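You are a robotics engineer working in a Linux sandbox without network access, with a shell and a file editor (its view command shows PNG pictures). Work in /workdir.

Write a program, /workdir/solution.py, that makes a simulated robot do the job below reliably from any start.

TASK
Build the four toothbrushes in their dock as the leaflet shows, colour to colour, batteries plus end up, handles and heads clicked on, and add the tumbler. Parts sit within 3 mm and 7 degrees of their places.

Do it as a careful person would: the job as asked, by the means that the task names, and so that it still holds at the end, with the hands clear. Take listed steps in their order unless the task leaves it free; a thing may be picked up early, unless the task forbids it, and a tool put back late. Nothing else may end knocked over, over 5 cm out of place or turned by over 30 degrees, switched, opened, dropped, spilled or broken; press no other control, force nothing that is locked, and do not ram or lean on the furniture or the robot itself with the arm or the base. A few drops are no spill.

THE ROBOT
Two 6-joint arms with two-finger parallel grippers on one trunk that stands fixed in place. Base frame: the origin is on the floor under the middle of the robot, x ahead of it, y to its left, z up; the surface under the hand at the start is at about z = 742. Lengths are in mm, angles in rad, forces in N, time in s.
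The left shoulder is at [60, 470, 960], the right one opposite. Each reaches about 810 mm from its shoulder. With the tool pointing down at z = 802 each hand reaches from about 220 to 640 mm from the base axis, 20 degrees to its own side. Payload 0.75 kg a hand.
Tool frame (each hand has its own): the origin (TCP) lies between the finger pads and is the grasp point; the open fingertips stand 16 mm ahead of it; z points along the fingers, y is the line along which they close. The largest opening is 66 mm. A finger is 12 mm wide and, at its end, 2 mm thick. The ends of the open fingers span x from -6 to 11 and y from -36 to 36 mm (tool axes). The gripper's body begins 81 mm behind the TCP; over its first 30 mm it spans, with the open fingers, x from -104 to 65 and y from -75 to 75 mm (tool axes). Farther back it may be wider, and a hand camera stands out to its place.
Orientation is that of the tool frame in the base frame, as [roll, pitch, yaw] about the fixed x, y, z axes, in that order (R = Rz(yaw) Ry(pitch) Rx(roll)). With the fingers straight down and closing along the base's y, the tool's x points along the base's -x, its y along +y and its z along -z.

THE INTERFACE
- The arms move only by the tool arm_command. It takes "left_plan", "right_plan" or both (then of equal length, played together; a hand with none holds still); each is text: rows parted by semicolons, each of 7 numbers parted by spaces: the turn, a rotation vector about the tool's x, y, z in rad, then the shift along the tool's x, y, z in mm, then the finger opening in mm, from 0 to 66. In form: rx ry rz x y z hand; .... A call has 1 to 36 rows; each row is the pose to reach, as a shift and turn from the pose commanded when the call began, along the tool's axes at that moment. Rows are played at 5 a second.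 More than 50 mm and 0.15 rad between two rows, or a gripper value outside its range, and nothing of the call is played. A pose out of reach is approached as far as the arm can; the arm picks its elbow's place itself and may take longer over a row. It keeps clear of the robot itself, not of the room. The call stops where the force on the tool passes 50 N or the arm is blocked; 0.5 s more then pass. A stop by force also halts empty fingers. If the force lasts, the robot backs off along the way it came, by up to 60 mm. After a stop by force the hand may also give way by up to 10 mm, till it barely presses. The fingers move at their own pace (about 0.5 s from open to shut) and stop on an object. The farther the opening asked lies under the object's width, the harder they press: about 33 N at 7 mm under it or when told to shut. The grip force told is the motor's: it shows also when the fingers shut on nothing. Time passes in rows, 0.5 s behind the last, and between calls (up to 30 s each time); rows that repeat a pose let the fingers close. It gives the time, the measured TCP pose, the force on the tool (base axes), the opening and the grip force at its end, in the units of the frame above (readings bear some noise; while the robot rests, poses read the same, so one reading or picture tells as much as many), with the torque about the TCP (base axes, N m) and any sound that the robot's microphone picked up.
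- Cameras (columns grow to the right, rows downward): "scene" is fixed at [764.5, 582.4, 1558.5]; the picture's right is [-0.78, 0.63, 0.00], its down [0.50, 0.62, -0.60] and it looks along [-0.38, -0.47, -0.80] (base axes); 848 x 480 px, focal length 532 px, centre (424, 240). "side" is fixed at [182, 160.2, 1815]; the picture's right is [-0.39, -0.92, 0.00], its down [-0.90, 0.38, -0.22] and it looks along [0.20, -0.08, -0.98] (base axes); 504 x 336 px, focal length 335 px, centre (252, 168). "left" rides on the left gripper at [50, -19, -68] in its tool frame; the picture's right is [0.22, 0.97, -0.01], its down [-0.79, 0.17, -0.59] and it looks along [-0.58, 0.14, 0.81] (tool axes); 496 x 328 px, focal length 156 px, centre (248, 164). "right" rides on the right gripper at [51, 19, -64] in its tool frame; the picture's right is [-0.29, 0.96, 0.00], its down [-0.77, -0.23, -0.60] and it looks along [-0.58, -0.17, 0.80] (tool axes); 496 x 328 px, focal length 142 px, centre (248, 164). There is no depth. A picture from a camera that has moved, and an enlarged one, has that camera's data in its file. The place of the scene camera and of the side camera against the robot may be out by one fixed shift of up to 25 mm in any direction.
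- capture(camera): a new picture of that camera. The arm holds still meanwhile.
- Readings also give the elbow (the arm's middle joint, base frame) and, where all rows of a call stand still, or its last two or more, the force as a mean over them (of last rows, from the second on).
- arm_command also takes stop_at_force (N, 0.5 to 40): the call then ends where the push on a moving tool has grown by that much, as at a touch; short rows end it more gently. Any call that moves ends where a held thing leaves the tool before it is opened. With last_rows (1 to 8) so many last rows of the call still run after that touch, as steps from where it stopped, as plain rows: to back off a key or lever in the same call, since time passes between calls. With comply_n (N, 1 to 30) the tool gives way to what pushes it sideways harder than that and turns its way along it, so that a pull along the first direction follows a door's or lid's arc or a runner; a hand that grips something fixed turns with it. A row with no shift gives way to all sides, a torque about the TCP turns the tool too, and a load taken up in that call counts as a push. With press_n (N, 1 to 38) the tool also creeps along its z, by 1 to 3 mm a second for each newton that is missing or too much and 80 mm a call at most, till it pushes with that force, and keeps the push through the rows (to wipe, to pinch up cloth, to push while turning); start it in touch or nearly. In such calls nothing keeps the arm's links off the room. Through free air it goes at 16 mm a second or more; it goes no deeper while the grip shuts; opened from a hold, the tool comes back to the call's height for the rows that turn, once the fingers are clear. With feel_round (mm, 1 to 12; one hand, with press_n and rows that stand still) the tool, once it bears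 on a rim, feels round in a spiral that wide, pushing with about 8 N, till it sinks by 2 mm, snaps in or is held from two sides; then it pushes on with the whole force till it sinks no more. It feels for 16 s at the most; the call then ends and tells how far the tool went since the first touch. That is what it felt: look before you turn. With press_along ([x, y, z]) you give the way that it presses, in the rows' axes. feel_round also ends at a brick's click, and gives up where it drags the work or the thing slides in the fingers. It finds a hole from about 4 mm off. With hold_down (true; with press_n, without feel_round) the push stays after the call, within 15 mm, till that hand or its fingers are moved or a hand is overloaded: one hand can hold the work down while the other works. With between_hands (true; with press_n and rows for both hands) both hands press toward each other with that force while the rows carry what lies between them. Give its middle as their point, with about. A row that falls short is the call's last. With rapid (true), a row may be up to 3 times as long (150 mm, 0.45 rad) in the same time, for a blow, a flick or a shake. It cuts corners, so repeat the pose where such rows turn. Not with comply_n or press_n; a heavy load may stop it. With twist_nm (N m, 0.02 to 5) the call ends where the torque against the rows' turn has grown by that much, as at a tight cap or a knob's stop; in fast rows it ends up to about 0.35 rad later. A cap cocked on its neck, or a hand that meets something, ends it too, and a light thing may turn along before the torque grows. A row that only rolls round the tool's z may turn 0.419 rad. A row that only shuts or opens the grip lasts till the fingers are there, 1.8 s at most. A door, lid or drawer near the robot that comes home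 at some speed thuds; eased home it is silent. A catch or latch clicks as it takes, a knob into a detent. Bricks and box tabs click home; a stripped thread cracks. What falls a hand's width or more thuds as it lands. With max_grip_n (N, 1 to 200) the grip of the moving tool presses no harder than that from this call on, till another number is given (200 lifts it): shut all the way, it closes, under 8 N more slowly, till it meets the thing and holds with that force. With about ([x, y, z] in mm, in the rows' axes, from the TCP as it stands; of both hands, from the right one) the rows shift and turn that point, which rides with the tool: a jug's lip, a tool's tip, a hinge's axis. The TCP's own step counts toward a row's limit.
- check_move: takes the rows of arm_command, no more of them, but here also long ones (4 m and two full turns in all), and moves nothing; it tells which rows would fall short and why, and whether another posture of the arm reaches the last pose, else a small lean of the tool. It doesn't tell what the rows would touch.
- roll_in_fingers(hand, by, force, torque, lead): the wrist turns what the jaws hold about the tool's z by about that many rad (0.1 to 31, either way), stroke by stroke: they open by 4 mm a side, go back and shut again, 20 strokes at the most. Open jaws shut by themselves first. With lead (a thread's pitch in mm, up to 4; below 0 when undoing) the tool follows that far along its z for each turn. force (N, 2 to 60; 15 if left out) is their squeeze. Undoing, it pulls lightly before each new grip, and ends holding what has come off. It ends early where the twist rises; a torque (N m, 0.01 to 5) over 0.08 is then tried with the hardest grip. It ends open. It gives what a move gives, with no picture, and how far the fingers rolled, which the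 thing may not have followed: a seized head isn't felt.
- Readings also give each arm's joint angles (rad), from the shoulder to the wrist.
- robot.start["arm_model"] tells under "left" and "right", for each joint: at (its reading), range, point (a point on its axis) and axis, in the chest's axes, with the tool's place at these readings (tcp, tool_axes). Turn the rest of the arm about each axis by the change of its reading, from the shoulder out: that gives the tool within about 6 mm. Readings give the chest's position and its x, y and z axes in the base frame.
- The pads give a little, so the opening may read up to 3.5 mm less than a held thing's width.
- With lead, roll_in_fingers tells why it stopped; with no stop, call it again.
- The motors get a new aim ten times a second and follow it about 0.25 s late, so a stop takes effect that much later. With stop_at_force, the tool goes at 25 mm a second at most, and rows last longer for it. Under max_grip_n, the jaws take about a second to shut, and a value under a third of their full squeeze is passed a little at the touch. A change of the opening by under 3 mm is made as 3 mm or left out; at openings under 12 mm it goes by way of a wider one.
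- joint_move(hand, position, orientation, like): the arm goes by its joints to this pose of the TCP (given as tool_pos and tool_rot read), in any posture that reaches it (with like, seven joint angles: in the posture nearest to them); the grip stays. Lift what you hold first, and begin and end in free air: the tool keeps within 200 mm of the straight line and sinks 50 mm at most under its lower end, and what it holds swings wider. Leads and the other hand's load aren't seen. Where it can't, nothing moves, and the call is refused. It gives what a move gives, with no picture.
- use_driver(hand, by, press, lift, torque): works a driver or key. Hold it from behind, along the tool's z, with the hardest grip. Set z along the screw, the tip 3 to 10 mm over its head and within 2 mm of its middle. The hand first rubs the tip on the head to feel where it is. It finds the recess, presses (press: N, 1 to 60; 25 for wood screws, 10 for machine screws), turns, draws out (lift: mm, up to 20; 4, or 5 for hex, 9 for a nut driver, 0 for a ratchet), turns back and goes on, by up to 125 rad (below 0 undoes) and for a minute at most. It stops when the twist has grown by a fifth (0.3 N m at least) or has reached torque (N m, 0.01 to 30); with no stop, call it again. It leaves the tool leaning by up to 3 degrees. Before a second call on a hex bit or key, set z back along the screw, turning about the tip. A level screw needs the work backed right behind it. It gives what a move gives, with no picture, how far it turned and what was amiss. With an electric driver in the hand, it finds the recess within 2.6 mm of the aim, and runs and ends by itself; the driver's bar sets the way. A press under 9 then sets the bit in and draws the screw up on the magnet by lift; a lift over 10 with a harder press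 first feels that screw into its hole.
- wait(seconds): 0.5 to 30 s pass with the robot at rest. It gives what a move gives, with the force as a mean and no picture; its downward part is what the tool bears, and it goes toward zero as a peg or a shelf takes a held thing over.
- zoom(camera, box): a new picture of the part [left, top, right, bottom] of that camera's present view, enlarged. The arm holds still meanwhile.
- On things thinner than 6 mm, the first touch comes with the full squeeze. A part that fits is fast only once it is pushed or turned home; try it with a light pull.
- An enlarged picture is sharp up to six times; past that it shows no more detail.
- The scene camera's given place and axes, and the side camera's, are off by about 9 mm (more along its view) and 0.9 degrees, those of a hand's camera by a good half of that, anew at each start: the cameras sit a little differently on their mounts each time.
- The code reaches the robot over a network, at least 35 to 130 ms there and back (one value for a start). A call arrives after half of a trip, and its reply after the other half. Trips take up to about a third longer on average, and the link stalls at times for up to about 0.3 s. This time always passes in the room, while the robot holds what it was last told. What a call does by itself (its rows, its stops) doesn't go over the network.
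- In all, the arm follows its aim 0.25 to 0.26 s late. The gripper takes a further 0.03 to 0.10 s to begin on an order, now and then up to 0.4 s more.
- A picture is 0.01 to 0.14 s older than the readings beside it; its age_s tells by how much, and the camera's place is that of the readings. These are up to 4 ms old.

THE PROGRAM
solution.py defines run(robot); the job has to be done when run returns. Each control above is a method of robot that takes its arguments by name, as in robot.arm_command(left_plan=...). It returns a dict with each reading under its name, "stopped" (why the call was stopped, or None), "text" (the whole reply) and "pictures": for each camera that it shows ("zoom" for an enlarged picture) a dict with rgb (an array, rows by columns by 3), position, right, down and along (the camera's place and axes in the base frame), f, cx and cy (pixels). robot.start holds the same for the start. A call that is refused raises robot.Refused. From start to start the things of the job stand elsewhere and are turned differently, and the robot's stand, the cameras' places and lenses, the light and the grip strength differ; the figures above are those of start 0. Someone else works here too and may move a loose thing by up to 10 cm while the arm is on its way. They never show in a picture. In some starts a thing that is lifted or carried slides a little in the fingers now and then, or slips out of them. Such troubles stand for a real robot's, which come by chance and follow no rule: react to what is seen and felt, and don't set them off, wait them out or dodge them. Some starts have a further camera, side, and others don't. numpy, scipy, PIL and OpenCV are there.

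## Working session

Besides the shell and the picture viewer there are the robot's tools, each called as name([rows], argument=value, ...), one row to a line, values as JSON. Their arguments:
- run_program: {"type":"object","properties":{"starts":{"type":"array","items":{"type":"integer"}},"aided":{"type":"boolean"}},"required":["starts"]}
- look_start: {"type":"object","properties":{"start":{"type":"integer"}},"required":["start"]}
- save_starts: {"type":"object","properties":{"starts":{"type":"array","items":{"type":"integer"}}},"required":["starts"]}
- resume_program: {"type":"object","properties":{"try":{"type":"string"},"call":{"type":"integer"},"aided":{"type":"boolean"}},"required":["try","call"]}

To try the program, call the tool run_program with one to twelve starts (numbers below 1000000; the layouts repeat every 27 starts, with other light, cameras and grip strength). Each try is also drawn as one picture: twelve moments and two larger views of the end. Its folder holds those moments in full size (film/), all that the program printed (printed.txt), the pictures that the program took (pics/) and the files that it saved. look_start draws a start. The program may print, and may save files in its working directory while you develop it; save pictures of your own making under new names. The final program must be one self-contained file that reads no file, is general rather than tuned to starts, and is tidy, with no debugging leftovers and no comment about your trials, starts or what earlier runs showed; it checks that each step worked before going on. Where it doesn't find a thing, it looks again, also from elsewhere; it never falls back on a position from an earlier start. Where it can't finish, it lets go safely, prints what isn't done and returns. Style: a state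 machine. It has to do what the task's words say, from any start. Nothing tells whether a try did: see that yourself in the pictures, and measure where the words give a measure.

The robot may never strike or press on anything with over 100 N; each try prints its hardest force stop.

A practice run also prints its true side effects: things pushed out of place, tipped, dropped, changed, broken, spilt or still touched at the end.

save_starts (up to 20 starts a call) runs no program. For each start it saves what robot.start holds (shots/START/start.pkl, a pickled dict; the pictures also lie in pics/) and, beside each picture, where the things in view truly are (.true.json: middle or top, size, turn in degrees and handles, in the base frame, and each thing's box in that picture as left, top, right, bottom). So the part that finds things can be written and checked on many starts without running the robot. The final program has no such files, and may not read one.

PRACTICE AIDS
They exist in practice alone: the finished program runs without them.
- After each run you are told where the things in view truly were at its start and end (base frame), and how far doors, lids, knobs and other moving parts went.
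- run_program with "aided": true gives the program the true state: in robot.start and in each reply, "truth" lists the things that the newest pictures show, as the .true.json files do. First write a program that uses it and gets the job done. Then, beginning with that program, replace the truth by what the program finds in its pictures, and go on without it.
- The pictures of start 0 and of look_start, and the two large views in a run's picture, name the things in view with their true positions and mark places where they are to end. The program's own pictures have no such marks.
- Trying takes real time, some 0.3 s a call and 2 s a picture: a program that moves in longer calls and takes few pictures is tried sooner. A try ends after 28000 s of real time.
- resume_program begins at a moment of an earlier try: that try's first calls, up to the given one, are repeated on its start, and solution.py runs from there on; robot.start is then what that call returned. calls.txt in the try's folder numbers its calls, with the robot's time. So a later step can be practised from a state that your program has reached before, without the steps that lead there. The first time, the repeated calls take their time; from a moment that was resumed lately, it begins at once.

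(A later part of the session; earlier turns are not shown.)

```bash
cd /workdir && cat src/e_room.py src/g_plan.py
```

```text
from d_arm import *  # DEV


# ----------------------------------------------------------------------------
# What stands where, and how a hand gets about without touching it
# ----------------------------------------------------------------------------

# The hand behind the fingers, as boxes in the tool's frame: rail, wrist, camera and motor.
HAND = [((-20, -76, -108), (20, 76, -80)), ((-40, -42, -200), (40, 42, -100)),
        ((40, -33, -100), (68, 33, -62)), ((-112, -24, -137), (-20, 24, -90))]
HAND_POINTS = np.array([(x, y, z) for low, high in HAND for x in np.linspace(low[0], high[0], 3)
                        for y in np.linspace(low[1], high[1], 3) for z in (low[2], high[2])])
PARKED = np.array([0.0, -0.3, 1.7, 0.0, 1.7, 0.0])
FAR = 3000.0
PLATFORM_EDGE = np.array([180.0, 0.0, 830.0])  # the middle of the front edge of what the arms stand on
PLATFORM = (-FAR, -610.0, -FAR), (2.0, 610.0, 4.0)  # from there, with a margin
SHUNNED = (-FAR, -605.0, -FAR), (178.0, 605.0, 840.0)  # where the robot itself refuses to go
NEAR_BASE = (-FAR, -110.0, -FAR), (115.0, 110.0, -25.0)  # from a shoulder; the robot may shy there too
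# Walls may stand close by: the hands stay within these bounds, or near where a part was seen.
FENCE, LEEWAY = ((-140.0, -595.0), (715.0, 640.0)), 200.0
CELL = 8.0
CELLS = np.stack(np.meshgrid(np.arange(160, 801, CELL), np.arange(-680, 681, CELL), indexing="ij"), -1)
CLUTTER = 33.0  # the height allowed for holders and racks on the table
TABLE_SPREAD = np.array([0.08, 0.16, 0.5])  # of the table's colour features within one view


def hand_distance(points, opening):
    """Distance of points, given in the tool's frame, from the hand."""
    sections = np.array(FINGER[::-1])
    back, front, inner, outer = (np.interp(points[..., 2], sections[:, 0], sections[:, k])
                                 for k in range(1, 5))
    folded = np.stack([points[..., 0], np.abs(points[..., 1]) - opening / 2, points[..., 2]], -1)
    distance = box_distance(folded, np.stack([back, inner, np.full_like(back, -81)], -1),
                            np.stack([front, outer, np.full_like(back, FINGER[0][0])], -1))
    for box in HAND:
        distance = np.minimum(distance, box_distance(points, *box))
    return distance


def awkwardness(arm, q):
    """A cost for postures near the joints' limits, at full stretch or with a straight wrist."""
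    stretch = q[..., 2] + arm.offsets[2] - arm.kin.crank
    slack = arm.kin.slack(q)
    cost = (3 * np.maximum(0.35 - slack, 0) + 3 * np.maximum(0.65 - q[..., 4], 0)
            + 3 * np.maximum(0.6 - stretch, 0) + 0.1 * q[..., 3] ** 2 + 0.02 * q[..., 5] ** 2)
    fine = (slack > 0.06) & (stretch > 0.22) & (q[..., 4] > 0.25) & (q[..., 4] < 2.0)
    return np.where(fine, cost, np.inf)


def raised(T, by):
    """A tool pose moved up, but not along the line on which the fingers close."""
    return shifted(T, by * unit(UP - T[..., :3, 1] * T[..., 2:3, 1]))


def off_platform(arm, q, opening):
    """How far the robot, by its own reckoning, is from shying at its platform."""
    tool, _, joints = arm.kin.frames(q)
    points = apply(tool, np.vstack([HAND_POINTS] + [finger_corners(opening, s) for s in (-1, 1)]))
    return np.minimum(box_distance(points, *SHUNNED).min(1), box_distance(joints[:, 3], *SHUNNED) - 50)


def near_base(arm, q):
    """How deep the hand reaches into the space around the base of its arm."""
    points = apply(arm.kin.forward(q), HAND_POINTS) - arm.kin.shoulder
    return np.maximum(-box_distance(points, *NEAR_BASE).min(1), 0)


def paced(arm, corners, step=42.0, turn=0.125):
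    """Joint angles row by row through the given postures, with a gentle start and end."""
    dense = np.vstack([np.linspace(a, b, 20) for a, b in zip(corners, corners[1:])])
    T = arm.kin.forward(dense)
    moves = twist_between(T[:-1], T[1:])
    rows = np.max([np.linalg.norm(moves[:, :3], axis=1) / step,
                   np.linalg.norm(moves[:, 3:], axis=1) / turn,
                   np.abs(np.diff(dense, axis=0)).max(1) / (1.6 * turn)], 0)
    along = np.r_[0, np.cumsum(rows + 1e-9)]
    marks = [0.0]
    while marks[-1] < along[-1]:
        marks.append(marks[-1] + min(1.0, 0.3 + 0.8 * marks[-1], 0.04 + 0.5 * (along[-1] - marks[-1])))
    return np.array([np.interp(marks[1:], along, joint) for joint in dense.T]).T


def commonest(samples, spread):
    """The middle of the densest cluster of samples."""
    near = (np.abs(samples[::len(samples) // 150, None] - samples) < spread).all(-1)
    return np.median(samples[near[near.sum(1).argmax()]], axis=0)


class Room:
    """The table and the things on it."""

    def __init__(self, arms):
        self.arms = arms
        self.working = arms[0]
        self.table = 742.0
        self.platform = pose(p=PLATFORM_EDGE + (10, 0, 0))  # on the safe side until it has been seen
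        self.dock = None
        self.parts = []
        self.leaflet = None  # its pose (x along it, z up its face) and its low and high corner
        self.finds = [(400.0, 0.0)]  # where parts were seen
        self.uneven = [(FAR, FAR)]  # where a part rested higher than the table
        self.searching = True  # while parts may stand anywhere, the hands keep high
        self.bare = np.zeros(CELLS.shape[:2], bool)
        self.clutter = np.zeros(CELLS.shape[:2], bool)
        self.to_clutter = np.full(CELLS.shape[:2], FAR)
        self.random = np.random.default_rng(0)

    def missing(self):
        held = [arm.held for arm in self.arms]
        return [part for part in self.parts if part.T is None and part not in held]

    def others(self, *but):
        """The solids of everything known, but for some things."""
        things = [self.dock] + [part for part in self.parts if part.T is not None]
        solids = [solid for thing in things if thing not in but for solid in placed(thing.model, thing.T)]
        return solids + [solid for arm in self.arms if arm.held and arm.held not in but
                         for solid in placed(arm.held.model, arm.tool @ arm.grip)]

    def assembly(self, *but):
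        """The dock with the parts in it as one model, and the solids of all else."""
        inside = [part for part in self.parts if part.in_dock and part.T is not None and part not in but]
        model = [solid for part in inside for solid in placed(part.model, inverse(self.dock.T) @ part.T)]
        return self.dock.model + model, self.others(self.dock, *inside)

    def move_dock(self, T):
        """The dock stands there now, with all that is in it."""
        T = pose(axis_rot(2, heading_of(T)), [*T[:2, 3], self.table])
        for part in self.parts:
            if part.in_dock and part.T is not None:
                part.T = T @ inverse(self.dock.T) @ part.T
        self.dock.T = T

    def behind_leaflet(self, eye, points, depth=12.0):
        """Whether the leaflet hides each of these points."""
        if not self.leaflet:
            return np.zeros(np.shape(points)[:-1], bool)
        line = apply(inverse(self.leaflet[0]), np.linspace(eye + 0 * points, points, 12))
        return box_distance(line, *self.leaflet[1:]).min(0) < -depth

    def to_things(self, spots, *but):
        """The distance, seen from above, from spots on the table to the nearest known thing."""
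        spheres, half = self.spheres(but), np.array(PLATE) * self.dock.scale / 2
        to_spheres = np.linalg.norm(spots[:, None, :2] - spheres[:, :2], axis=2) - spheres[:, 3]
        return np.minimum(to_spheres.min(1), box_distance(apply(inverse(self.dock.T), spots), -half, half))

    def overlap(self, part, T):
        """How deep a part at that pose would reach into the dock or another part."""
        own, spheres = part.spheres(T), self.spheres([part])
        half = np.array(PLATE) * (0.5, 0.5, 1) * self.dock.scale
        to_spheres = (np.linalg.norm(own[:, None, :3] - spheres[:, :3], axis=2) - spheres[:, 3]).min(1)
        to_plate = box_distance(apply(inverse(self.dock.T), own[:, :3]), -half, half)
        return (own[:, 3] - np.minimum(to_spheres + 2, to_plate)).max()

    def map_table(self, view):
        """Note where a wide view shows bare table, and where something unknown stands on it."""
        spots = np.dstack([CELLS, np.full(CELLS.shape[:2], self.table)])
        seen = (unit(view.eye - spots)[..., 2] > 0.5) & (spots[..., 0] > self.platform[0, 3] + 14)
        seen &= ~self.behind_leaflet(view.eye, spots, 0.0)
        plain, clear, usual = [], [], None
        for points in (spots, spots + 20 * UP):
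            pixels = view.project(points)
            shown = seen & view.shows(pixels)
            shown[shown] = np.isinf(cast(view.eye, unit(points[shown] - view.eye), self.others())[0])
            if shown.sum() < 600:
                return
            features = np.dstack(colour_features(view.colours(pixels)))
            usual = commonest(features[shown], TABLE_SPREAD) if usual is None else usual
            plain.append(shown & (np.abs(features - usual) < TABLE_SPREAD).all(-1))
            clear.append(shown)
        self.bare = np.where(clear[0], plain[0], self.bare)
        self.clutter = (self.clutter | clear[0] & clear[1]) & ~plain[0] & ~plain[1]
        self.clutter[self.clutter] = self.to_things(spots[self.clutter]) > 6
        solid = ndimage.binary_opening(self.clutter, np.ones((2, 2)))
        self.to_clutter = CELL * ndimage.distance_transform_edt(~solid) if solid.any() else self.to_clutter

    def boxes(self, arm):
        boxes = [(self.platform, *PLATFORM)]
        if self.searching:
            boxes.append((np.eye(4), (-FAR, -FAR, -FAR), (FAR, FAR, self.table + 90)))
        for other in self.arms:
            boxes.append((pose(p=other.kin.shoulder), (-FAR, -80, -FAR), (70, 80, 40)))
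            if other is not arm:
                boxes.append((other.tool_at(PARKED), (-115, -80, -240), (70, 80, 20)))
        if self.leaflet:
            boxes.append(self.leaflet)
        elif self.searching:
            boxes.append((pose(axis_rot(1, 0.38), [520, 0, self.table]), (0, -FAR, 0), (FAR, FAR, 320)))
        if self.dock:
            half = np.array(PLATE) * (0.5, 0.5, 1) * self.dock.scale
            boxes.append((self.dock.T, -half, half))
        return boxes

    def spheres(self, but):
        x, side, top = PLATFORM[1]
        rim = [(x, np.clip(y, -side, side), top - max(abs(y) - side, 0)) for y in range(-670, 671, 10)]
        spheres = [np.c_[apply(self.platform, rim), np.zeros(len(rim))]]
        spheres += [part.spheres(part.T) for part in self.parts if part.T is not None and part not in but]
        if self.dock and self.dock not in but:
            sockets = np.array([(x, 0, 20) for x in SEATS[:4]]) * self.dock.scale
            spheres.append(np.c_[apply(self.dock.T, sockets), np.full(4, 22 * self.dock.scale)])
        if self.leaflet:
            T, low, high = self.leaflet
            rim = [(x, 0, z) for x in (low[0], high[0]) for z in np.linspace(0, high[2], 12)]
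            rim += [(x, 0, high[2]) for x in np.linspace(low[0], high[0], 16)]
            spheres.append(np.c_[apply(T, rim), np.full(len(rim), 4.0)])
        return np.vstack(spheres)

    def clearance(self, arm, q, opening, but=(), working=False):
        """For each posture the least distance between the arm and anything else.

        At work, its load is left out and the fingertips may come close to the table.
        """
        tool, _, joints = arm.kin.frames(q + arm.offsets)
        tool = arm.base @ tool @ arm.tip
        forearm = apply(arm.base, joints[:, 3:4] + np.array([[0.0], [0.2], [0.4]]) * (
            joints[:, 2:3] - joints[:, 3:4]))
        load = arm.held.spheres(arm.grip) if arm.held and not working else np.zeros((0, 4))
        balls = np.concatenate([forearm, apply(tool, load[:, :3])], 1)
        radii = np.r_[[40.0] * 3, load[:, 3]]
        fingers = np.vstack([finger_corners(opening, sign) for sign in (-1, 1)])
        points = np.concatenate([balls, apply(tool, np.vstack([HAND_POINTS, fingers]))], 1)
        sizes = np.r_[radii, np.zeros(len(HAND_POINTS) + len(fingers))]
        height = points[..., 2] - self.table - sizes
        aside = ndimage.map_coordinates(self.to_clutter, ((points[..., :2] - CELLS[0, 0]) / CELL).T,
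                                        order=1, mode="nearest").T - CELL / 2 - sizes
        to_clutter = np.maximum(aside, height - CLUTTER)
        if working:
            height[:, -len(fingers):] *= 5
            to_clutter[:, -len(fingers):] = np.maximum(to_clutter[:, -len(fingers):], 1.1)
        to_fence = np.maximum(-box_distance(points[..., :2], *FENCE),
                              LEEWAY - KDTree(self.finds).query(points[..., :2])[0]) - sizes
        least = np.minimum(np.min([height, to_clutter, to_fence], (0, 2)), off_platform(arm, q, opening) + 4)
        for T, low, high in self.boxes(arm):
            least = np.minimum(least, (box_distance(apply(inverse(T), points), low, high) - sizes).min(1))
        spheres = self.spheres(but)
        spheres = spheres[box_distance(spheres[:, :3], points.min((0, 1)), points.max((0, 1))) < 80]
        if len(spheres):
            to_hand = hand_distance(apply(inverse(tool), spheres[:, :3]), opening)
            to_balls = np.linalg.norm(balls[:, :, None] - spheres[:, :3], axis=-1) - radii[:, None]
            least = np.minimum(least, (np.minimum(to_hand, to_balls.min(1)) - spheres[:, 3]).min(1))
        return least

    def travel(self, arm, goal):
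        """Take an arm to a posture, over whatever is in the way."""
        best, best_margin = None, -np.inf
        for attempt in range(120):
            corners = np.array([arm.q, goal])
            if attempt:
                vias = corners + min(attempt / 25, 1.0) * self.random.uniform(
                    (-0.1, -0.8, -0.3, -0.2, -0.3, -0.2), (0.1, 0.0, 0.6, 0.2, 0.5, 0.2), (2, 6))
                vias = np.clip(vias, arm.kin.low + 0.06, arm.kin.high - 0.06)
                vias[:, 2] = np.maximum(vias[:, 2], corners[:, 2].min())
                vias[:, 4] = np.clip(vias[:, 4], 0.3, 1.95)
                corners = np.array([arm.q, *vias, goal])
            path = np.vstack([arm.q, paced(arm, corners, 20.0)])
            free = self.clearance(arm, path, arm.gap)
            way = np.r_[0, np.cumsum(np.abs(np.diff(path, axis=0)) @ (500, 500, 350, 150, 200, 80))]
            needed = np.minimum(np.minimum(free[0] + 0.06 * way, free[-1] + 0.06 * (way[-1] - way)), 28)
            margin = (free - needed).min()
            if margin > best_margin:
                best, best_margin = corners, margin
                touches = free.min() < min(free[0] - 1, free[-1] - 1, 8)
            if best_margin > -3 and not touches:
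                break
        if touches:
            raise Setback(f"the {arm.side} arm finds no free way")
        arm.in_step &= arm.moves < 8
        arm.follow(paced(arm, best))

    def back_off(self, arm):
        """Lift a hand until it is clear of everything."""
        for _ in range(4):
            if self.clearance(arm, arm.q[None], arm.gap)[0] < 15:
                arm.glide(raised(arm.tool, 25), free=False)

    def park(self, arm):
        if np.abs(arm.q - PARKED).max() > 0.1:
            self.travel(arm, PARKED)

    def engage(self, arm):
        """Only one arm works at a time."""
        for other in self.arms:
            if other is not arm:
                self.park(other)
        self.working = arm

    def in_the_way(self, eyes, target, margin, but):
        """A cost, up to 3, for things that stand within a margin of each line of sight to a point."""
        spheres = self.spheres(but)
        offset = target - spheres[:, :3]
        before = unit(target - eyes) @ offset.T
        aside = np.sqrt(np.maximum((offset ** 2).sum(1) - before ** 2, 0)) - spheres[:, 3]
        in_front = (before > 5) & (before < np.linalg.norm(target - eyes, axis=1, keepdims=True))
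        return np.clip((margin - aside) / 8, 0, 3).max(1, where=in_front, initial=0)

    def viewpoints(self, arm, target, distance, elevation, bearing=(-np.pi, np.pi), but=()):
        """Postures that show a point past the fingertips, each with a cost.

        Distance, elevation (degrees) and bearing of the line of sight are given as ranges.
        """
        distance, elevation, bearing, roll = (
            self.random.uniform(*span, 900)
            for span in (distance, np.radians(elevation), bearing, (-np.pi, np.pi)))
        R = axis_rot(2, bearing) @ axis_rot(1, np.pi / 2 + elevation) @ axis_rot(2, roll)
        eyes = target - distance[:, None] * R[:, :, 2]
        q = arm.joints_for(pose(R @ axis_rot(0, -0.5), eyes) @ inverse(arm.mount))
        cost = awkwardness(arm, q) + self.in_the_way(eyes, target, 20.0, but)
        usable = np.flatnonzero(np.isfinite(cost))[:250]
        if len(usable):
            usable = usable[self.clearance(arm, q[usable], arm.gap) > 22]
        return q[usable], cost[usable]

    def view_from(self, arm, target, *ranges, **options):
        """Go to the nearest good viewpoint; tells whether there was one."""
        self.engage(arm)
        q, cost = self.viewpoints(arm, np.asarray(target, float), *ranges, **options)
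        if len(q):
            self.travel(arm, q[np.argmin(cost + 0.4 * np.linalg.norm(q - arm.q, axis=1))])
        return len(q) > 0

    def views_around(self, arm, target, distance, elevation, but):
        """Go to up to three viewpoints on different sides of a point, one after the other."""
        bearing = (-np.pi, np.pi)
        for _ in range(3):
            if (self.view_from(arm, target, distance, elevation, bearing, but)
                    or self.view_from(arm, target, (distance[0], 360), (25, 75), but=but)):
                yield
                sight = target - apply(arm.tool, arm.mount[:3, 3])
                bearing = math.atan2(sight[1], sight[0]) + np.array([0.8, 2 * np.pi - 0.8])

    def nearest_arm(self, point):
        return min(self.arms, key=lambda arm: np.linalg.norm(arm.kin.shoulder - point))
from f_find import *  # DEV


# ----------------------------------------------------------------------------
# Choosing a hand, a grip and, where no grip suits both ends, a stop on the way
# ----------------------------------------------------------------------------

# A family of grips: the height on the part down to which the fingertips go, how far they reach
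# past its axis, its width there, how much wider the fingers open, a cost, the angles between
# the fingers and its axis, the range of |sin| of the angle between its y and the tool's, and
# the tool's axis about which it is tilted (about x, it is held by its ends).
Family = namedtuple("Family", "lowest past width play cost tilts sines about", defaults=[(0.0, 1.0), 1])
STEEP = (0, 12, 24, 36, 48, 56, 64, -15, -30, -48, -58)
SQUARE = (45, 60, 75, 90, 105, 120, 132, 140, -40, -48, -60, -75, -90, -112)
FLAT = (45, 52, 60, 68, 76)
GRIPS = {
    "barrel": [Family(22.5, 9.0, 26.7, 13, 0.0, STEEP), Family(20.0, 5.0, 26.7, 8, 2.0, STEEP + SQUARE),
               Family(17.5, 3.0, 45.0, 10, 3.0, (90, -90), about=0)],
    "battery": [Family(38.5, 7.0, 14.4, 13, 0.0, STEEP), Family(34.0, 4.0, 14.4, 9, 2.0, STEEP + SQUARE),
                Family(37.5, 2.0, 14.4, 9, 2.5, (44, 52, 60, 68, -58)),
                Family(20.5, 2.5, 51.5, 10, 3.0, (90, -90), about=0)],
    "handle": [Family(36.0, 8.0, 26.5, 13, 0.0, (0, 15, 30, -20) + FLAT + SQUARE[3:]),
               Family(36.0, 4.5, 26.5, 7, 1.5, FLAT + SQUARE[3:]),
               Family(16.0, 6.0, 27.0, 9, 2.0, SQUARE), Family(56.0, 6.0, 25.0, 9, 2.0, SQUARE),
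               Family(84.0, 5.0, 6.1, 9, 4.0, (75, 90, 108, -70, -90, -112)),
               Family(38.0, 1.0, 26.5, 6, 3.0, (60, 75, 90, 105, -60, -75, -90, -105))],
    "head": [Family(58.5, 8.0, 15.4, 13, 0.0, STEEP, (0.0, 0.14)),
             Family(8.0, 5.0, 14.0, 16, 6.0, STEEP + SQUARE[2:], (0.7, 1.0)),
             Family(36.0, 3.0, 10.0, 20, 4.0, (52, 60, 68, 76, 90, -60, -90))],
    "tumbler": [Family(56.0, 12.0, 54.5, 12, 0.0, STEEP), Family(40.0, 8.0, 52.0, 12, 2.0, STEEP + SQUARE)],
}
SPINS = np.arange(24) * np.pi / 12
LEANS = np.radians([-22.5, -7.5, 7.5, 22.5])
END_ON = -0.56  # held at this angle, a part shows only its end to the camera
STOP_COST = 4.0

# The pose is the part's, in the tool's frame. A grip that is not firm only serves as far as a stop.
Grip = namedtuple("Grip", "pose width opening rise firm")
Leg = namedtuple("Leg", "arm grip stop")  # one carry; without a stop it ends in the dock


def grips_of(part, family):
    tilt = np.radians(family.tilts)
    height = family.lowest * part.scale + family.past * np.abs(np.cos(tilt)) + 5 * np.abs(np.sin(tilt))
    R = axis_rot(family.about, np.pi + tilt)
    poses = pose(R, (*PADS[:2], FINGER[0][0] - family.past) - height[:, None] * R[:, :, 2])
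    width = family.width * part.scale
    rise = max(part.depth + 28, part.bulk[-1, 2:].sum() - family.lowest * part.scale + 20)
    return [Grip(T, width, min(width + family.play, 66.0), rise, family.past >= 2) for T in poses]


def tools_for(T, grips, spins):
    """The tool's pose on a part at T, for each grip and each spin about the part's axis."""
    return T @ pose(axis_rot(2, spins)) @ inverse(np.array([grip.pose for grip in grips]))[:, None]


def reach_costs(room, arm, part, T, grips, spins):
    """What it costs to come down on a part at T, by grip and spin."""
    tools, opening, rise = tools_for(T, grips, spins).reshape(-1, 4, 4), grips[0].opening, grips[0].rise
    costs = np.full(len(tools), np.inf)
    usable = np.flatnonzero((np.abs(tools[:, 2, 1]) < 0.8) & (tools[:, 2, 2] < -0.2))
    q = np.array([arm.joints_for(raised(tools[usable], share * rise)) for share in (0, 0.25, 0.55, 1)])
    cost = awkwardness(arm, q).max(0) + 4 * np.abs(tools[usable, 2, 1])
    fine = np.isfinite(cost) & (np.abs(q[-1] - q[0]).max(1) < 0.8)
    usable, q, cost = usable[fine], q[:, fine], cost[fine]
    if len(usable):
        but = [part]
        if np.linalg.norm(T[:3, 3] - (room.dock.T @ part.home)[:3, 3]) < 12:
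            but += [room.dock] + [other for other in room.parts if other.in_dock and other.seat == part.seat]
            if part.kind in CLICKING:
                cost += 3 * (off_platform(arm, q[0] + HARDEST_PUSH * arm.give(q[0]), opening) < 0)
        cost += 2 * room.in_the_way((tools[usable] @ arm.mount)[:, :3, 3], apply(T, part.mark / 2), 3.0, but)
        cost += 0.3 * near_base(arm, q[0])
        free = room.clearance(arm, q.reshape(-1, 6), opening, but, working=True).reshape(4, -1).min(0)
        costs[usable] = cost + np.where(free > 1, 14 / (np.clip(free, 1, 25) + 1), np.inf)
    return costs.reshape(len(grips), -1)


def spins_at(T):
    """Spins to try; for a lying part, the first has the fingers close level."""
    return np.r_[SPINS, LEANS, LEANS + np.pi] + math.atan2(T[2, 1], T[2, 0]) if T[2, 2] < 0.9 else SPINS


def grip_costs(room, part, T, spins):
    """The cost of holding a part at T, by arm, grip and spin."""
    tables = []
    for family in GRIPS[part.kind]:
        grips, sines = grips_of(part, family), np.abs(np.sin(spins))
        tilts = np.radians(family.tilts)
        own = family.cost + 0.4 * (tilts - (0.9 if part.kind == "handle" else 0.3)) ** 2
        own += (1 if part.kind == "tumbler" else 6) * (np.abs(tilts - END_ON) < 0.4)
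        own = np.where((sines >= family.sines[0]) & (sines <= family.sines[1]), own[:, None] / 2, np.inf)
        tables.append([reach_costs(room, arm, part, T, grips, spins) + own for arm in room.arms])
    return np.concatenate(tables, axis=1)


def stops_for(room, part, lying, roll=0.0):
    """Poses on bare table in which the part could be set down, to be taken anew."""
    free = CELL * ndimage.distance_transform_edt(ndimage.uniform_filter(1.0 * room.bare, 3) > 0.7)
    within = (CELLS[..., 0] > 270) & (CELLS[..., 0] < 600) & (np.abs(CELLS[..., 1]) < 450)
    spots = np.c_[CELLS[within], np.full(within.sum(), room.table)]
    to_uneven = KDTree(room.uneven).query(spots[:, :2])[0]
    free = np.min([free[within] + 8, room.to_things(spots, part), to_uneven - 30], 0)
    headings = SPINS[::3] if lying or part.kind == "head" else (0.0,)
    stops = []
    while free.max() > (60 if lying else 25 + part.bulk[:, 3].max()) and len(stops) < 8 + 6 * len(headings):
        spot = spots[np.argmax(np.minimum(free, 75) - np.abs(spots[:, 1]) / 25)]
        free[np.linalg.norm(spots - spot, axis=1) < 90] = 0
        stops += [shifted(part.resting(lying, heading, 0.0, roll), spot) for heading in headings]
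    return stops


def any_spin(part, costs):
    """All parts but the heads are round and may end with any spin."""
    return costs if part.kind == "head" else np.broadcast_to(costs.min(-1, keepdims=True), costs.shape)


def plan_leg(room, part, away_from=None):
    """The first carry on the cheapest way of a part to its place; None if there is no way.

    Grips that failed cost more. If a spot is to be cleared, the carry ends at a stop far from it.
    """
    grips = [grip for family in GRIPS[part.kind] for grip in grips_of(part, family)]
    spins = spins_at(part.T)
    taking = grip_costs(room, part, part.T, spins)
    if not np.isfinite(taking.min()):
        return None
    turns = tools_for(part.T, grips, spins)[..., :3, :3]
    for failed in part.failed_turns:
        taking += 3 * np.exp(2 * ((turns * failed).sum((-2, -1)) - 3))
    seating = any_spin(part, grip_costs(room, part, room.dock.T @ part.home, spins))
    seating = np.where([[grip.firm] for grip in grips], seating, np.inf)
    stops, onward = [], seating[None]
    if ((taking + seating).min() > 2 * STOP_COST or away_from is not None) and not part.in_dock:
        stops = stops_for(room, part, False)
        if part.T[2, 2] < 0.9:
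            stops += stops_for(room, part, True, np.pi - spins[0])
    if stops:
        at_stops = np.array([grip_costs(room, part, T, spins) for T in stops])
        for _ in range(3):
            from_stops = (at_stops + onward.min(0)).min((1, 2, 3), keepdims=True)
            onward = np.concatenate([seating[None], any_spin(part, at_stops) + from_stops + STOP_COST])
    total = taking + onward
    if away_from is not None:
        total[[True] + [np.linalg.norm(T[:3, 3] - away_from) < 240 for T in stops]] = np.inf
    if not np.isfinite(total.min()):
        return None
    end, side, k, spin = np.unravel_index(total.argmin(), total.shape)
    trace("plan", part, "end", end and ("up" if stops[end - 1][2, 2] > 0.9 else "lying"), "side", side, "grip", [(i, t) for i, f in enumerate(GRIPS[part.kind]) for t in f.tilts][k], "lateral", turns[k, spin, 2, 1], "cost", total.min(), taking[side, k, spin], "direct", (taking + seating).min())  # DEV
    grip = grips[k]._replace(pose=grips[k].pose @ pose(axis_rot(2, -spins[spin])))
    return Leg(room.arms[side], grip, ([None] + stops)[end])


def blocker_of(room, part):
    """The loose part that is most in the way of the hand that would take this one, if any."""
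    loose = [other for other in room.parts if other is not part and other.T is not None and not other.in_dock]
    emptied = copy.copy(room)
    emptied.parts = [other for other in room.parts if other not in loose]
    leg = plan_leg(emptied, part)

    def gap(other):
        middles = apply(leg.grip.pose @ inverse(part.T) @ other.T, other.bulk[:, :3])
        return (hand_distance(middles, leg.grip.opening) - other.bulk[:, 3]).min()

    return min(loose, key=gap, default=None) if leg else None


def plan_set_aside(room, leg):
    """The carry of a held part to the easiest stop."""
    arm, part = leg.arm, leg.arm.held
    stops = stops_for(room, part, False) + stops_for(room, part, True)
    grips = [leg.grip._replace(pose=arm.grip)]
    costs = np.array([reach_costs(room, arm, part, T, grips, SPINS)[0] + (T[2, 2] < 0.9)
                      + room.random.random() for T in stops])
    if not np.isfinite(costs.min(initial=np.inf)):
        raise Setback(f"there is no room to set the {part} down")
    k, spin = np.unravel_index(costs.argmin(), costs.shape)
    return leg._replace(stop=stops[k] @ pose(axis_rot(2, SPINS[spin])))
```

```bash
cd /workdir && sed -n 175,451p src/f_find.py
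```

```text
                                                      flags=cv2.OPTFLOW_USE_INITIAL_FLOW)
    v, baseline = second.rays(moved), second.eye - first.eye
    normal = np.cross(u, v)
    distance = (np.cross(baseline, v) * normal).sum(1) / np.maximum((normal ** 2).sum(1), 1e-12)
    good = (followed[:, 0] > 0) & (error[:, 0] < 12) & second.shows(moved) & (distance > 100)
    return (first.eye + distance[:, None] * u)[good & (np.abs(unit(normal) @ baseline) < 2.5)]


def fit_leaflet(points, table, random):
    """The leaflet as a box behind the leaning plane that most of the points lie in."""
    points = points[(points[:, 2] > table + 15) & (points[:, 2] < table + 330) & (points[:, 0] < 1100)]
    if len(points) < 40:
        return None
    trios = points[random.integers(len(points), size=(600, 3))]
    normals = unit(np.cross(trios[:, 1] - trios[:, 0], trios[:, 2] - trios[:, 0]))
    within = np.abs(normals @ points.T - (normals * trios[:, 0]).sum(1)[:, None]) < 7
    within &= ((np.abs(normals[:, 2]) > 0.2) & (np.abs(normals[:, 2]) < 0.85))[:, None]
    face = points[within[within.sum(1).argmax()]]
    face = face[(np.linalg.norm(face[:, None] - face, axis=2) < 45).sum(1) > 5]
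    if len(face) < 40:
        return None
    middle = face.mean(0)
    behind = np.linalg.svd(face - middle, full_matrices=False)[2][2]
    behind *= -np.sign(behind[2])
    along = unit(np.cross(behind, UP))
    upward = np.cross(along, behind)
    T = pose(np.c_[along, behind, upward], middle - upward * (middle[2] - table) / upward[2])
    local = apply(inverse(T), face)
    return T, (local[:, 0].min() - 22, -4, -100), (local[:, 0].max() + 22, 200, local[:, 2].max() + 25)


def find_leaflet(room):
    points = [np.zeros((0, 3))]
    for arm in sorted(room.arms, key=lambda arm: -np.abs(arm.q - PARKED).max()):
        target = np.array([720, 0.3 * arm.kin.shoulder[1] + 50, room.table + 110])
        if room.view_from(arm, target, (380, 450), (25, 40), (-0.4, 0.4)):
            region = target + box_corners((0, -330, -130), (0, 330, 190))
            first = arm.look(region)
            arm.glide(shifted(arm.tool, (0, 0.1 * arm.kin.shoulder[1], 0)), 12.0)
            points.append(stereo_points(first, arm.look(region)))
    room.leaflet = fit_leaflet(np.vstack(points), room.table, room.random)


def likeness(fit, model, others):
    """The least share of any of a fitted model's materials that looks as it should."""
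    view = fit.edges[0].view
    outline = view.project(apply(fit.T, fit.edges[0].points))
    pixels = np.stack(np.meshgrid(*np.linspace(outline.min(0), outline.max(0), 26).T), -1).reshape(-1, 2)
    pixels = pixels[view.shows(pixels)]
    if not len(pixels):
        return 0.0
    _, material, shade, index = cast(view.eye, view.rays(pixels), placed(model, fit.T) + others)
    rgb = view.colours(pixels[None])[0]
    a, b, light = colour_features(rgb)
    light -= np.median(colour_features(view.rgb[::4, ::4][view.free[::4, ::4] > 0])[2])
    tints = np.array([affinity(rgb, m) for m in range(YELLOW + 1)])
    right = {m: (tints[m] > 0.14) & (tints[m] > 0.75 * tints[:YELLOW].max(0)) for m in range(YELLOW + 1)}
    right[ORANGE] &= tints[ORANGE] > WOOD
    right[WHITE] = (np.hypot(a, b) < 0.25) & (light > -0.6)
    right[BLACK] = (np.hypot(a, b) < 0.15 - 0.5 * light) & (light < -0.4)
    own = (index >= 0) & (index < len(model)) & ((shade >= 0) | (material == TEAL))
    shares = [right[m][own & (material == m)].mean() for m in right if (own & (material == m)).sum() >= 8]
    return float(min(shares, default=0.0))


def resting_prior(part, T, shift, turn):
    """A loose part may be anywhere near, but it keeps its height and its tilt."""
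    up = T[2, :3]
    across = unit(np.cross(up, (1, 0, 0) if up[2] > 0.9 else UP))
    roll, tilt = (0.7, 0.7) if up[2] > 0.9 else (20, 3) if part.kind == "head" else (2, 2)
    return spread((shift, shift, 2.0), (roll, tilt, turn), np.c_[np.cross(across, up), across, up], part.mark)


def grounded(room, part, T, eye):
    """A part's pose, brought nearer along the line of sight if it would reach into the table."""
    mark = apply(T, part.mark)
    lowest = T[2, 3] if T[2, 2] > 0.9 else mark[2] - LYING[part.kind][0] * part.scale
    return shifted(T, (eye - mark) * max(room.table - lowest, 0.0) / (eye - mark)[2])


def certainty(room, fit, part, least):
    """How surely a fit has found a loose part, from 0 to 1; it should rest on at least so many edges."""
    if fit.count < least / 2 or room.overlap(part, fit.T) > 8:
        return 0.0
    return fit.share * min(1.0, likeness(fit, part.model, room.others(part)) / 0.55, fit.count / least)


def recognise(room, view, pixel, part, lying, floor):
    """How surely a patch in a view is this part, and the pose that it would have."""
    guesses = []
    for heading in np.linspace(0, 2 * np.pi, 36 if lying else 12 if part.kind == "head" else 1, False):
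        for roll in (0, 1.57, 3.14, 4.71) if lying and part.kind == "head" else (0,):
            T = part.resting(lying, heading, room.table + floor * part.scale, roll)
            guesses.append(shifted(T, view.at_height(pixel, apply(T, part.mark)[2]) * (1, 1, 0)))

    def promise(T):
        edges = Edges(view, part.model, T, spacing=5.0)
        return edges.best_shift(T, 6 * edges.pixels_per_mm)[1] if len(edges.points) > 10 else 0.0

    others = room.others(part)
    fits = [Fit([view], part.model, T, resting_prior(part, T, 12, 20), others, 8 + part.bulk[0, 3] / 2)
            for T in sorted(guesses, key=promise)[-3:]]
    return max(((certainty(room, fit, part, 22), fit.T) for fit in fits), key=lambda result: result[0])


def look_closely(room, arm, part, T, prior=None, known=False):
    """Fit a part in an enlarged view: how surely it is there (None if hidden), and its pose.

    Of a part whose pose is known well, a piece of its outline will do.
    """
    middles = part.spheres(T)[:, :3]
    view, others = arm.look(middles, part.bulk[:, 3].max() + 16), room.others(part)
    shown = view.shows(view.project(middles)) & (
        cast(view.eye, unit(middles - view.eye), others)[0] > np.linalg.norm(middles - view.eye, axis=1) - 30)
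    if (shown.mean() < (0.25 if known else 0.7) or (part.kind == "head" and not shown[-1])
            or len(Edges(view, part.model, T, others).points) < 30):
        trace("  hidden", part, shown * 1)  # DEV
        return None, T
    guesses = [T @ pose(axis_rot(2, turn)) for turn in (TURNS if part.kind == "head" else (0.0,))]
    if T[2, 2] < 0.9 and not known:
        middle = apply(T, part.model[0][0].middle) * (1, 1, 0)
        guesses.append(pose(axis_rot(2, np.pi), 2 * middle) @ T)
    fits = [Fit([view], part.model, G, resting_prior(part, G, 6, 20) if prior is None else prior, others, far)
            for G, far in [(T, 3)] + [(G, 12) for G in guesses]]
    fit = max(fits, key=lambda fit: fit.share + 0.08 * (known and fit in fits[:2]))
    trace("  close", part, fit.share, fit.count, certainty(room, fit, part, 55), fit.T[:3, 3] - T[:3, 3], np.degrees(heading_of(fit.T)))  # DEV
    return fit.share if known else certainty(room, fit, part, 55), grounded(room, part, fit.T, view.eye)


def see_dock(room, arm, *but):
    """The dock's pose as seen from where the hand is; None if it is not near where it was."""
    model, others = room.assembly(*but)
    view = arm.look(np.vstack([room.dock.corners(), room.dock.corners() + 60 * UP]), 15)
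    fit = Fit([view], model, room.dock.T, spread((6, 6, 1.5), (0.3, 0.3, 3)), others, 15)
    trace("  see dock", fit.share, fit.count, twist_between(room.dock.T, fit.T) * [1, 1, 1, 57, 57, 57])  # DEV
    if fit.share < 0.55 or fit.count < 40:
        return None
    room.move_dock(fit.T)
    return fit.T


def find_dock_again(room, arm):
    """Look for the dock, with what is in it, within a hand's width of where it was."""
    for _ in room.views_around(arm, room.dock.T[:3, 3], (260, 340), (45, 70), [room.dock]):
        if see_dock(room, arm) is not None:
            return
        model, others = room.assembly()
        view = arm.look(room.dock.corners(), 110)
        guesses = [room.dock.T @ pose(axis_rot(2, turn), (x, y, 0))
                   for x in (-70, 0, 70) for y in (-70, 0, 70) for turn in (-0.4, -0.2, 0, 0.2, 0.4)]
        prior = spread((40, 40, 1.5), (0.3, 0.3, 10))
        fits = [Fit([view], model, T, prior, others, 45) for T in guesses]
        fit = Fit([view], model, max(fits, key=lambda fit: fit.count).T, prior, others, 15)
        if fit.share > 0.6 and fit.count > 80:
            room.move_dock(fit.T)
            return
    raise Setback("the dock is not to be found")


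def offset_from_home(room, arm, part):
    """The pose of a part as seen from its place in the dock; None if it does not show there."""
    seen = see_dock(room, arm, part)
    if seen is None:
        return None
    guess = seen @ part.home @ pose(axis_rot(2, heading_of(inverse(room.dock.T) @ part.T)))
    sure, T = look_closely(room, arm, part, guess, spread((1.2, 1.2, 5), (1.5, 1.5, 20)), known=True)
    if (sure or 0.0) < 0.6:
        return None
    part.T = room.dock.T @ inverse(seen) @ T
    trace("  offset", part, twist_between(seen @ part.home, T) * [1, 1, 1, 57, 57, 57], part.clicked, true_offset(room, part))  # DEV
    return inverse(seen @ part.home) @ T


def attitudes(part, fallen):
    """The ways in which a part may rest: whether it lies, and the height of what it rests on."""
    usual = part.kind == "handle", RACK_TOP if part.kind == "head" else 0.0
    return sorted({usual, (False, 0.0), (True, 0.0), (True, 14.5)}) if fallen else [usual]


def explained(room, view, spot, colour):
    """Whether a patch of colour lies off the table or belongs to a known thing."""
    if spot[0] < room.platform[0, 3] - 14 or room.behind_leaflet(view.eye, spot):
        return True
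    fan = spot + 7 * np.array([(0, 0), (1, 0), (-1, 0), (0, 1), (0, -1)]) @ view.T[:3, :2].T
    material = cast(view.eye, unit(fan - view.eye), room.others())[1]
    return (material == colour).any() or (colour == BLACK and material[0] not in (GREY, UNKNOWN))


def scan(room, arm, centre, fallen):
    """Look for the missing parts around a point of the table; returns spots that need a better view."""
    view = arm.look(centre + box_corners((-TILE, -TILE, 0), (TILE, TILE, 100)) * 0.55)
    colours = sorted({part.colour for part in room.missing()})
    doubtful = []
    for _, colour, pixel in patches(view, np.linalg.norm(centre - view.eye), colours):
        spot = view.at_height(pixel, room.table + 20)
        wanted = {part.kind: part for part in sorted(room.missing(), key=lambda part: -part.away_from(spot))
                  if part.colour == colour}
        if not wanted or np.abs(spot - centre).max() > 0.8 * TILE or explained(room, view, spot, colour):
            continue
        results = [(*recognise(room, view, pixel, part, *attitude), part)
                   for part in wanted.values() for attitude in attitudes(part, fallen)]
        trace("scan", colour, spot.round(), [(p.kind, round(c, 2)) for c, _, p in results])  # DEV
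        results = [(*look_closely(room, arm, part, T), part)
                   for sure, T, part in sorted(results, key=lambda result: -result[0])[:3] if sure > 0.4]
        sure, T, part = max(results, key=lambda result: result[0] or 0.0, default=(0.0, None, None))
        if (sure or 0.0) > SURE:
            part.T = T
            part.last_seen = part.middle()
            room.finds.append(part.last_seen[:2])
            if T[2, 2] > 0.9 and T[2, 3] > room.table + 6:
                room.uneven.append(T[:2, 3])
        elif any(sure is None or sure > 0.45 for sure, _, _ in results):
            doubtful.append(spot - 20 * UP)
    return doubtful


def check_neighbours(room, arm, part):
    """Bring what is known of the parts and the table around a part up to date."""
    for other in room.parts:
        if other is not part and other.T is not None and not other.in_dock:
            spot = other.middle()
            if np.linalg.norm(spot - part.middle()) < 110:
                sure, T = look_closely(room, arm, other, other.T, known=True)
                if sure is not None and sure < 0.35:
                    other.T = None
                    scan(room, arm, np.r_[spot[:2], room.table], True)
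                elif sure is not None and sure > 0.8:
                    other.T = T
    room.map_table(arm.look())


def survey(room, near, wanted=None):
    """Go over the table piece by piece, from several sides, for one part or for all."""
    tiles = [(x, y, room.table) for x in 265 + TILE * np.arange(4) for y in TILE * np.arange(-3.5, 4)]
    tiles = np.vstack([np.r_[near[:2], room.table], tiles])
    if room.leaflet:
        tiles = tiles[box_distance(apply(inverse(room.leaflet[0]), tiles), *room.leaflet[1:]) > -45]
    area = tiles[:, None] + [(x, y, 20) for x in TILE * np.linspace(-0.45, 0.45, 4)
                             for y in TILE * np.linspace(-0.45, 0.45, 4)]
    looks, bearings = np.zeros(len(tiles)), np.zeros(len(tiles))
    checked = [np.full(3, FAR)]

    def unfinished():
        return wanted.T is None if wanted else room.missing()

    room.searching = True
    while looks.min() < 3 and unfinished():
        distance = np.linalg.norm(tiles[:, :2] - near[:2], axis=1)
        k = np.argmin(np.where(looks < 3, distance + looks * (250 if wanted else FAR), np.inf))
        arm, least = room.nearest_arm(tiles[k]), looks[k]
        aside = 0.9 * (least > 0)
        looks[k] += 1
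        if not room.view_from(arm, tiles[k], (220, 340), (36, 52) if least else (45, 62),
                              (bearings[k] + aside, bearings[k] + 2 * np.pi - aside)):
            continue
        wide = arm.look()
        sight = tiles - wide.eye
        good = ((wide.shows(wide.project(area)).mean(1) > 0.9) & (np.linalg.norm(sight, axis=1) < 440)
                & (np.abs(unit(sight)[:, 2] + 0.76) < 0.19) & (looks <= least))
        looks += good
        doubtful = []
        for j in [k, *np.flatnonzero(good)]:
            bearings[j] = math.atan2(sight[j, 1], sight[j, 0])
            if unfinished():
                doubtful += scan(room, arm, tiles[j], bool(wanted) or least > 1)
        room.map_table(wide)
        for spot in doubtful:
            new = np.linalg.norm(checked - spot, axis=1).min() > 40 and room.to_things(spot[None]) > 0
            if new and unfinished():
                checked.append(spot)
                if room.view_from(arm, spot, (190, 300), (45, 62)):
                    scan(room, arm, spot, bool(wanted) or least > 1)
        if not wanted:
            lacking = {part.kind for part in room.missing()}
            fellows = [part.T[:3, 3] for part in room.parts if part.kind in lacking and part.T is not None]
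            near = np.mean(fellows, 0) if fellows and looks.min() > 0 else tiles[k]
    room.searching = False
```

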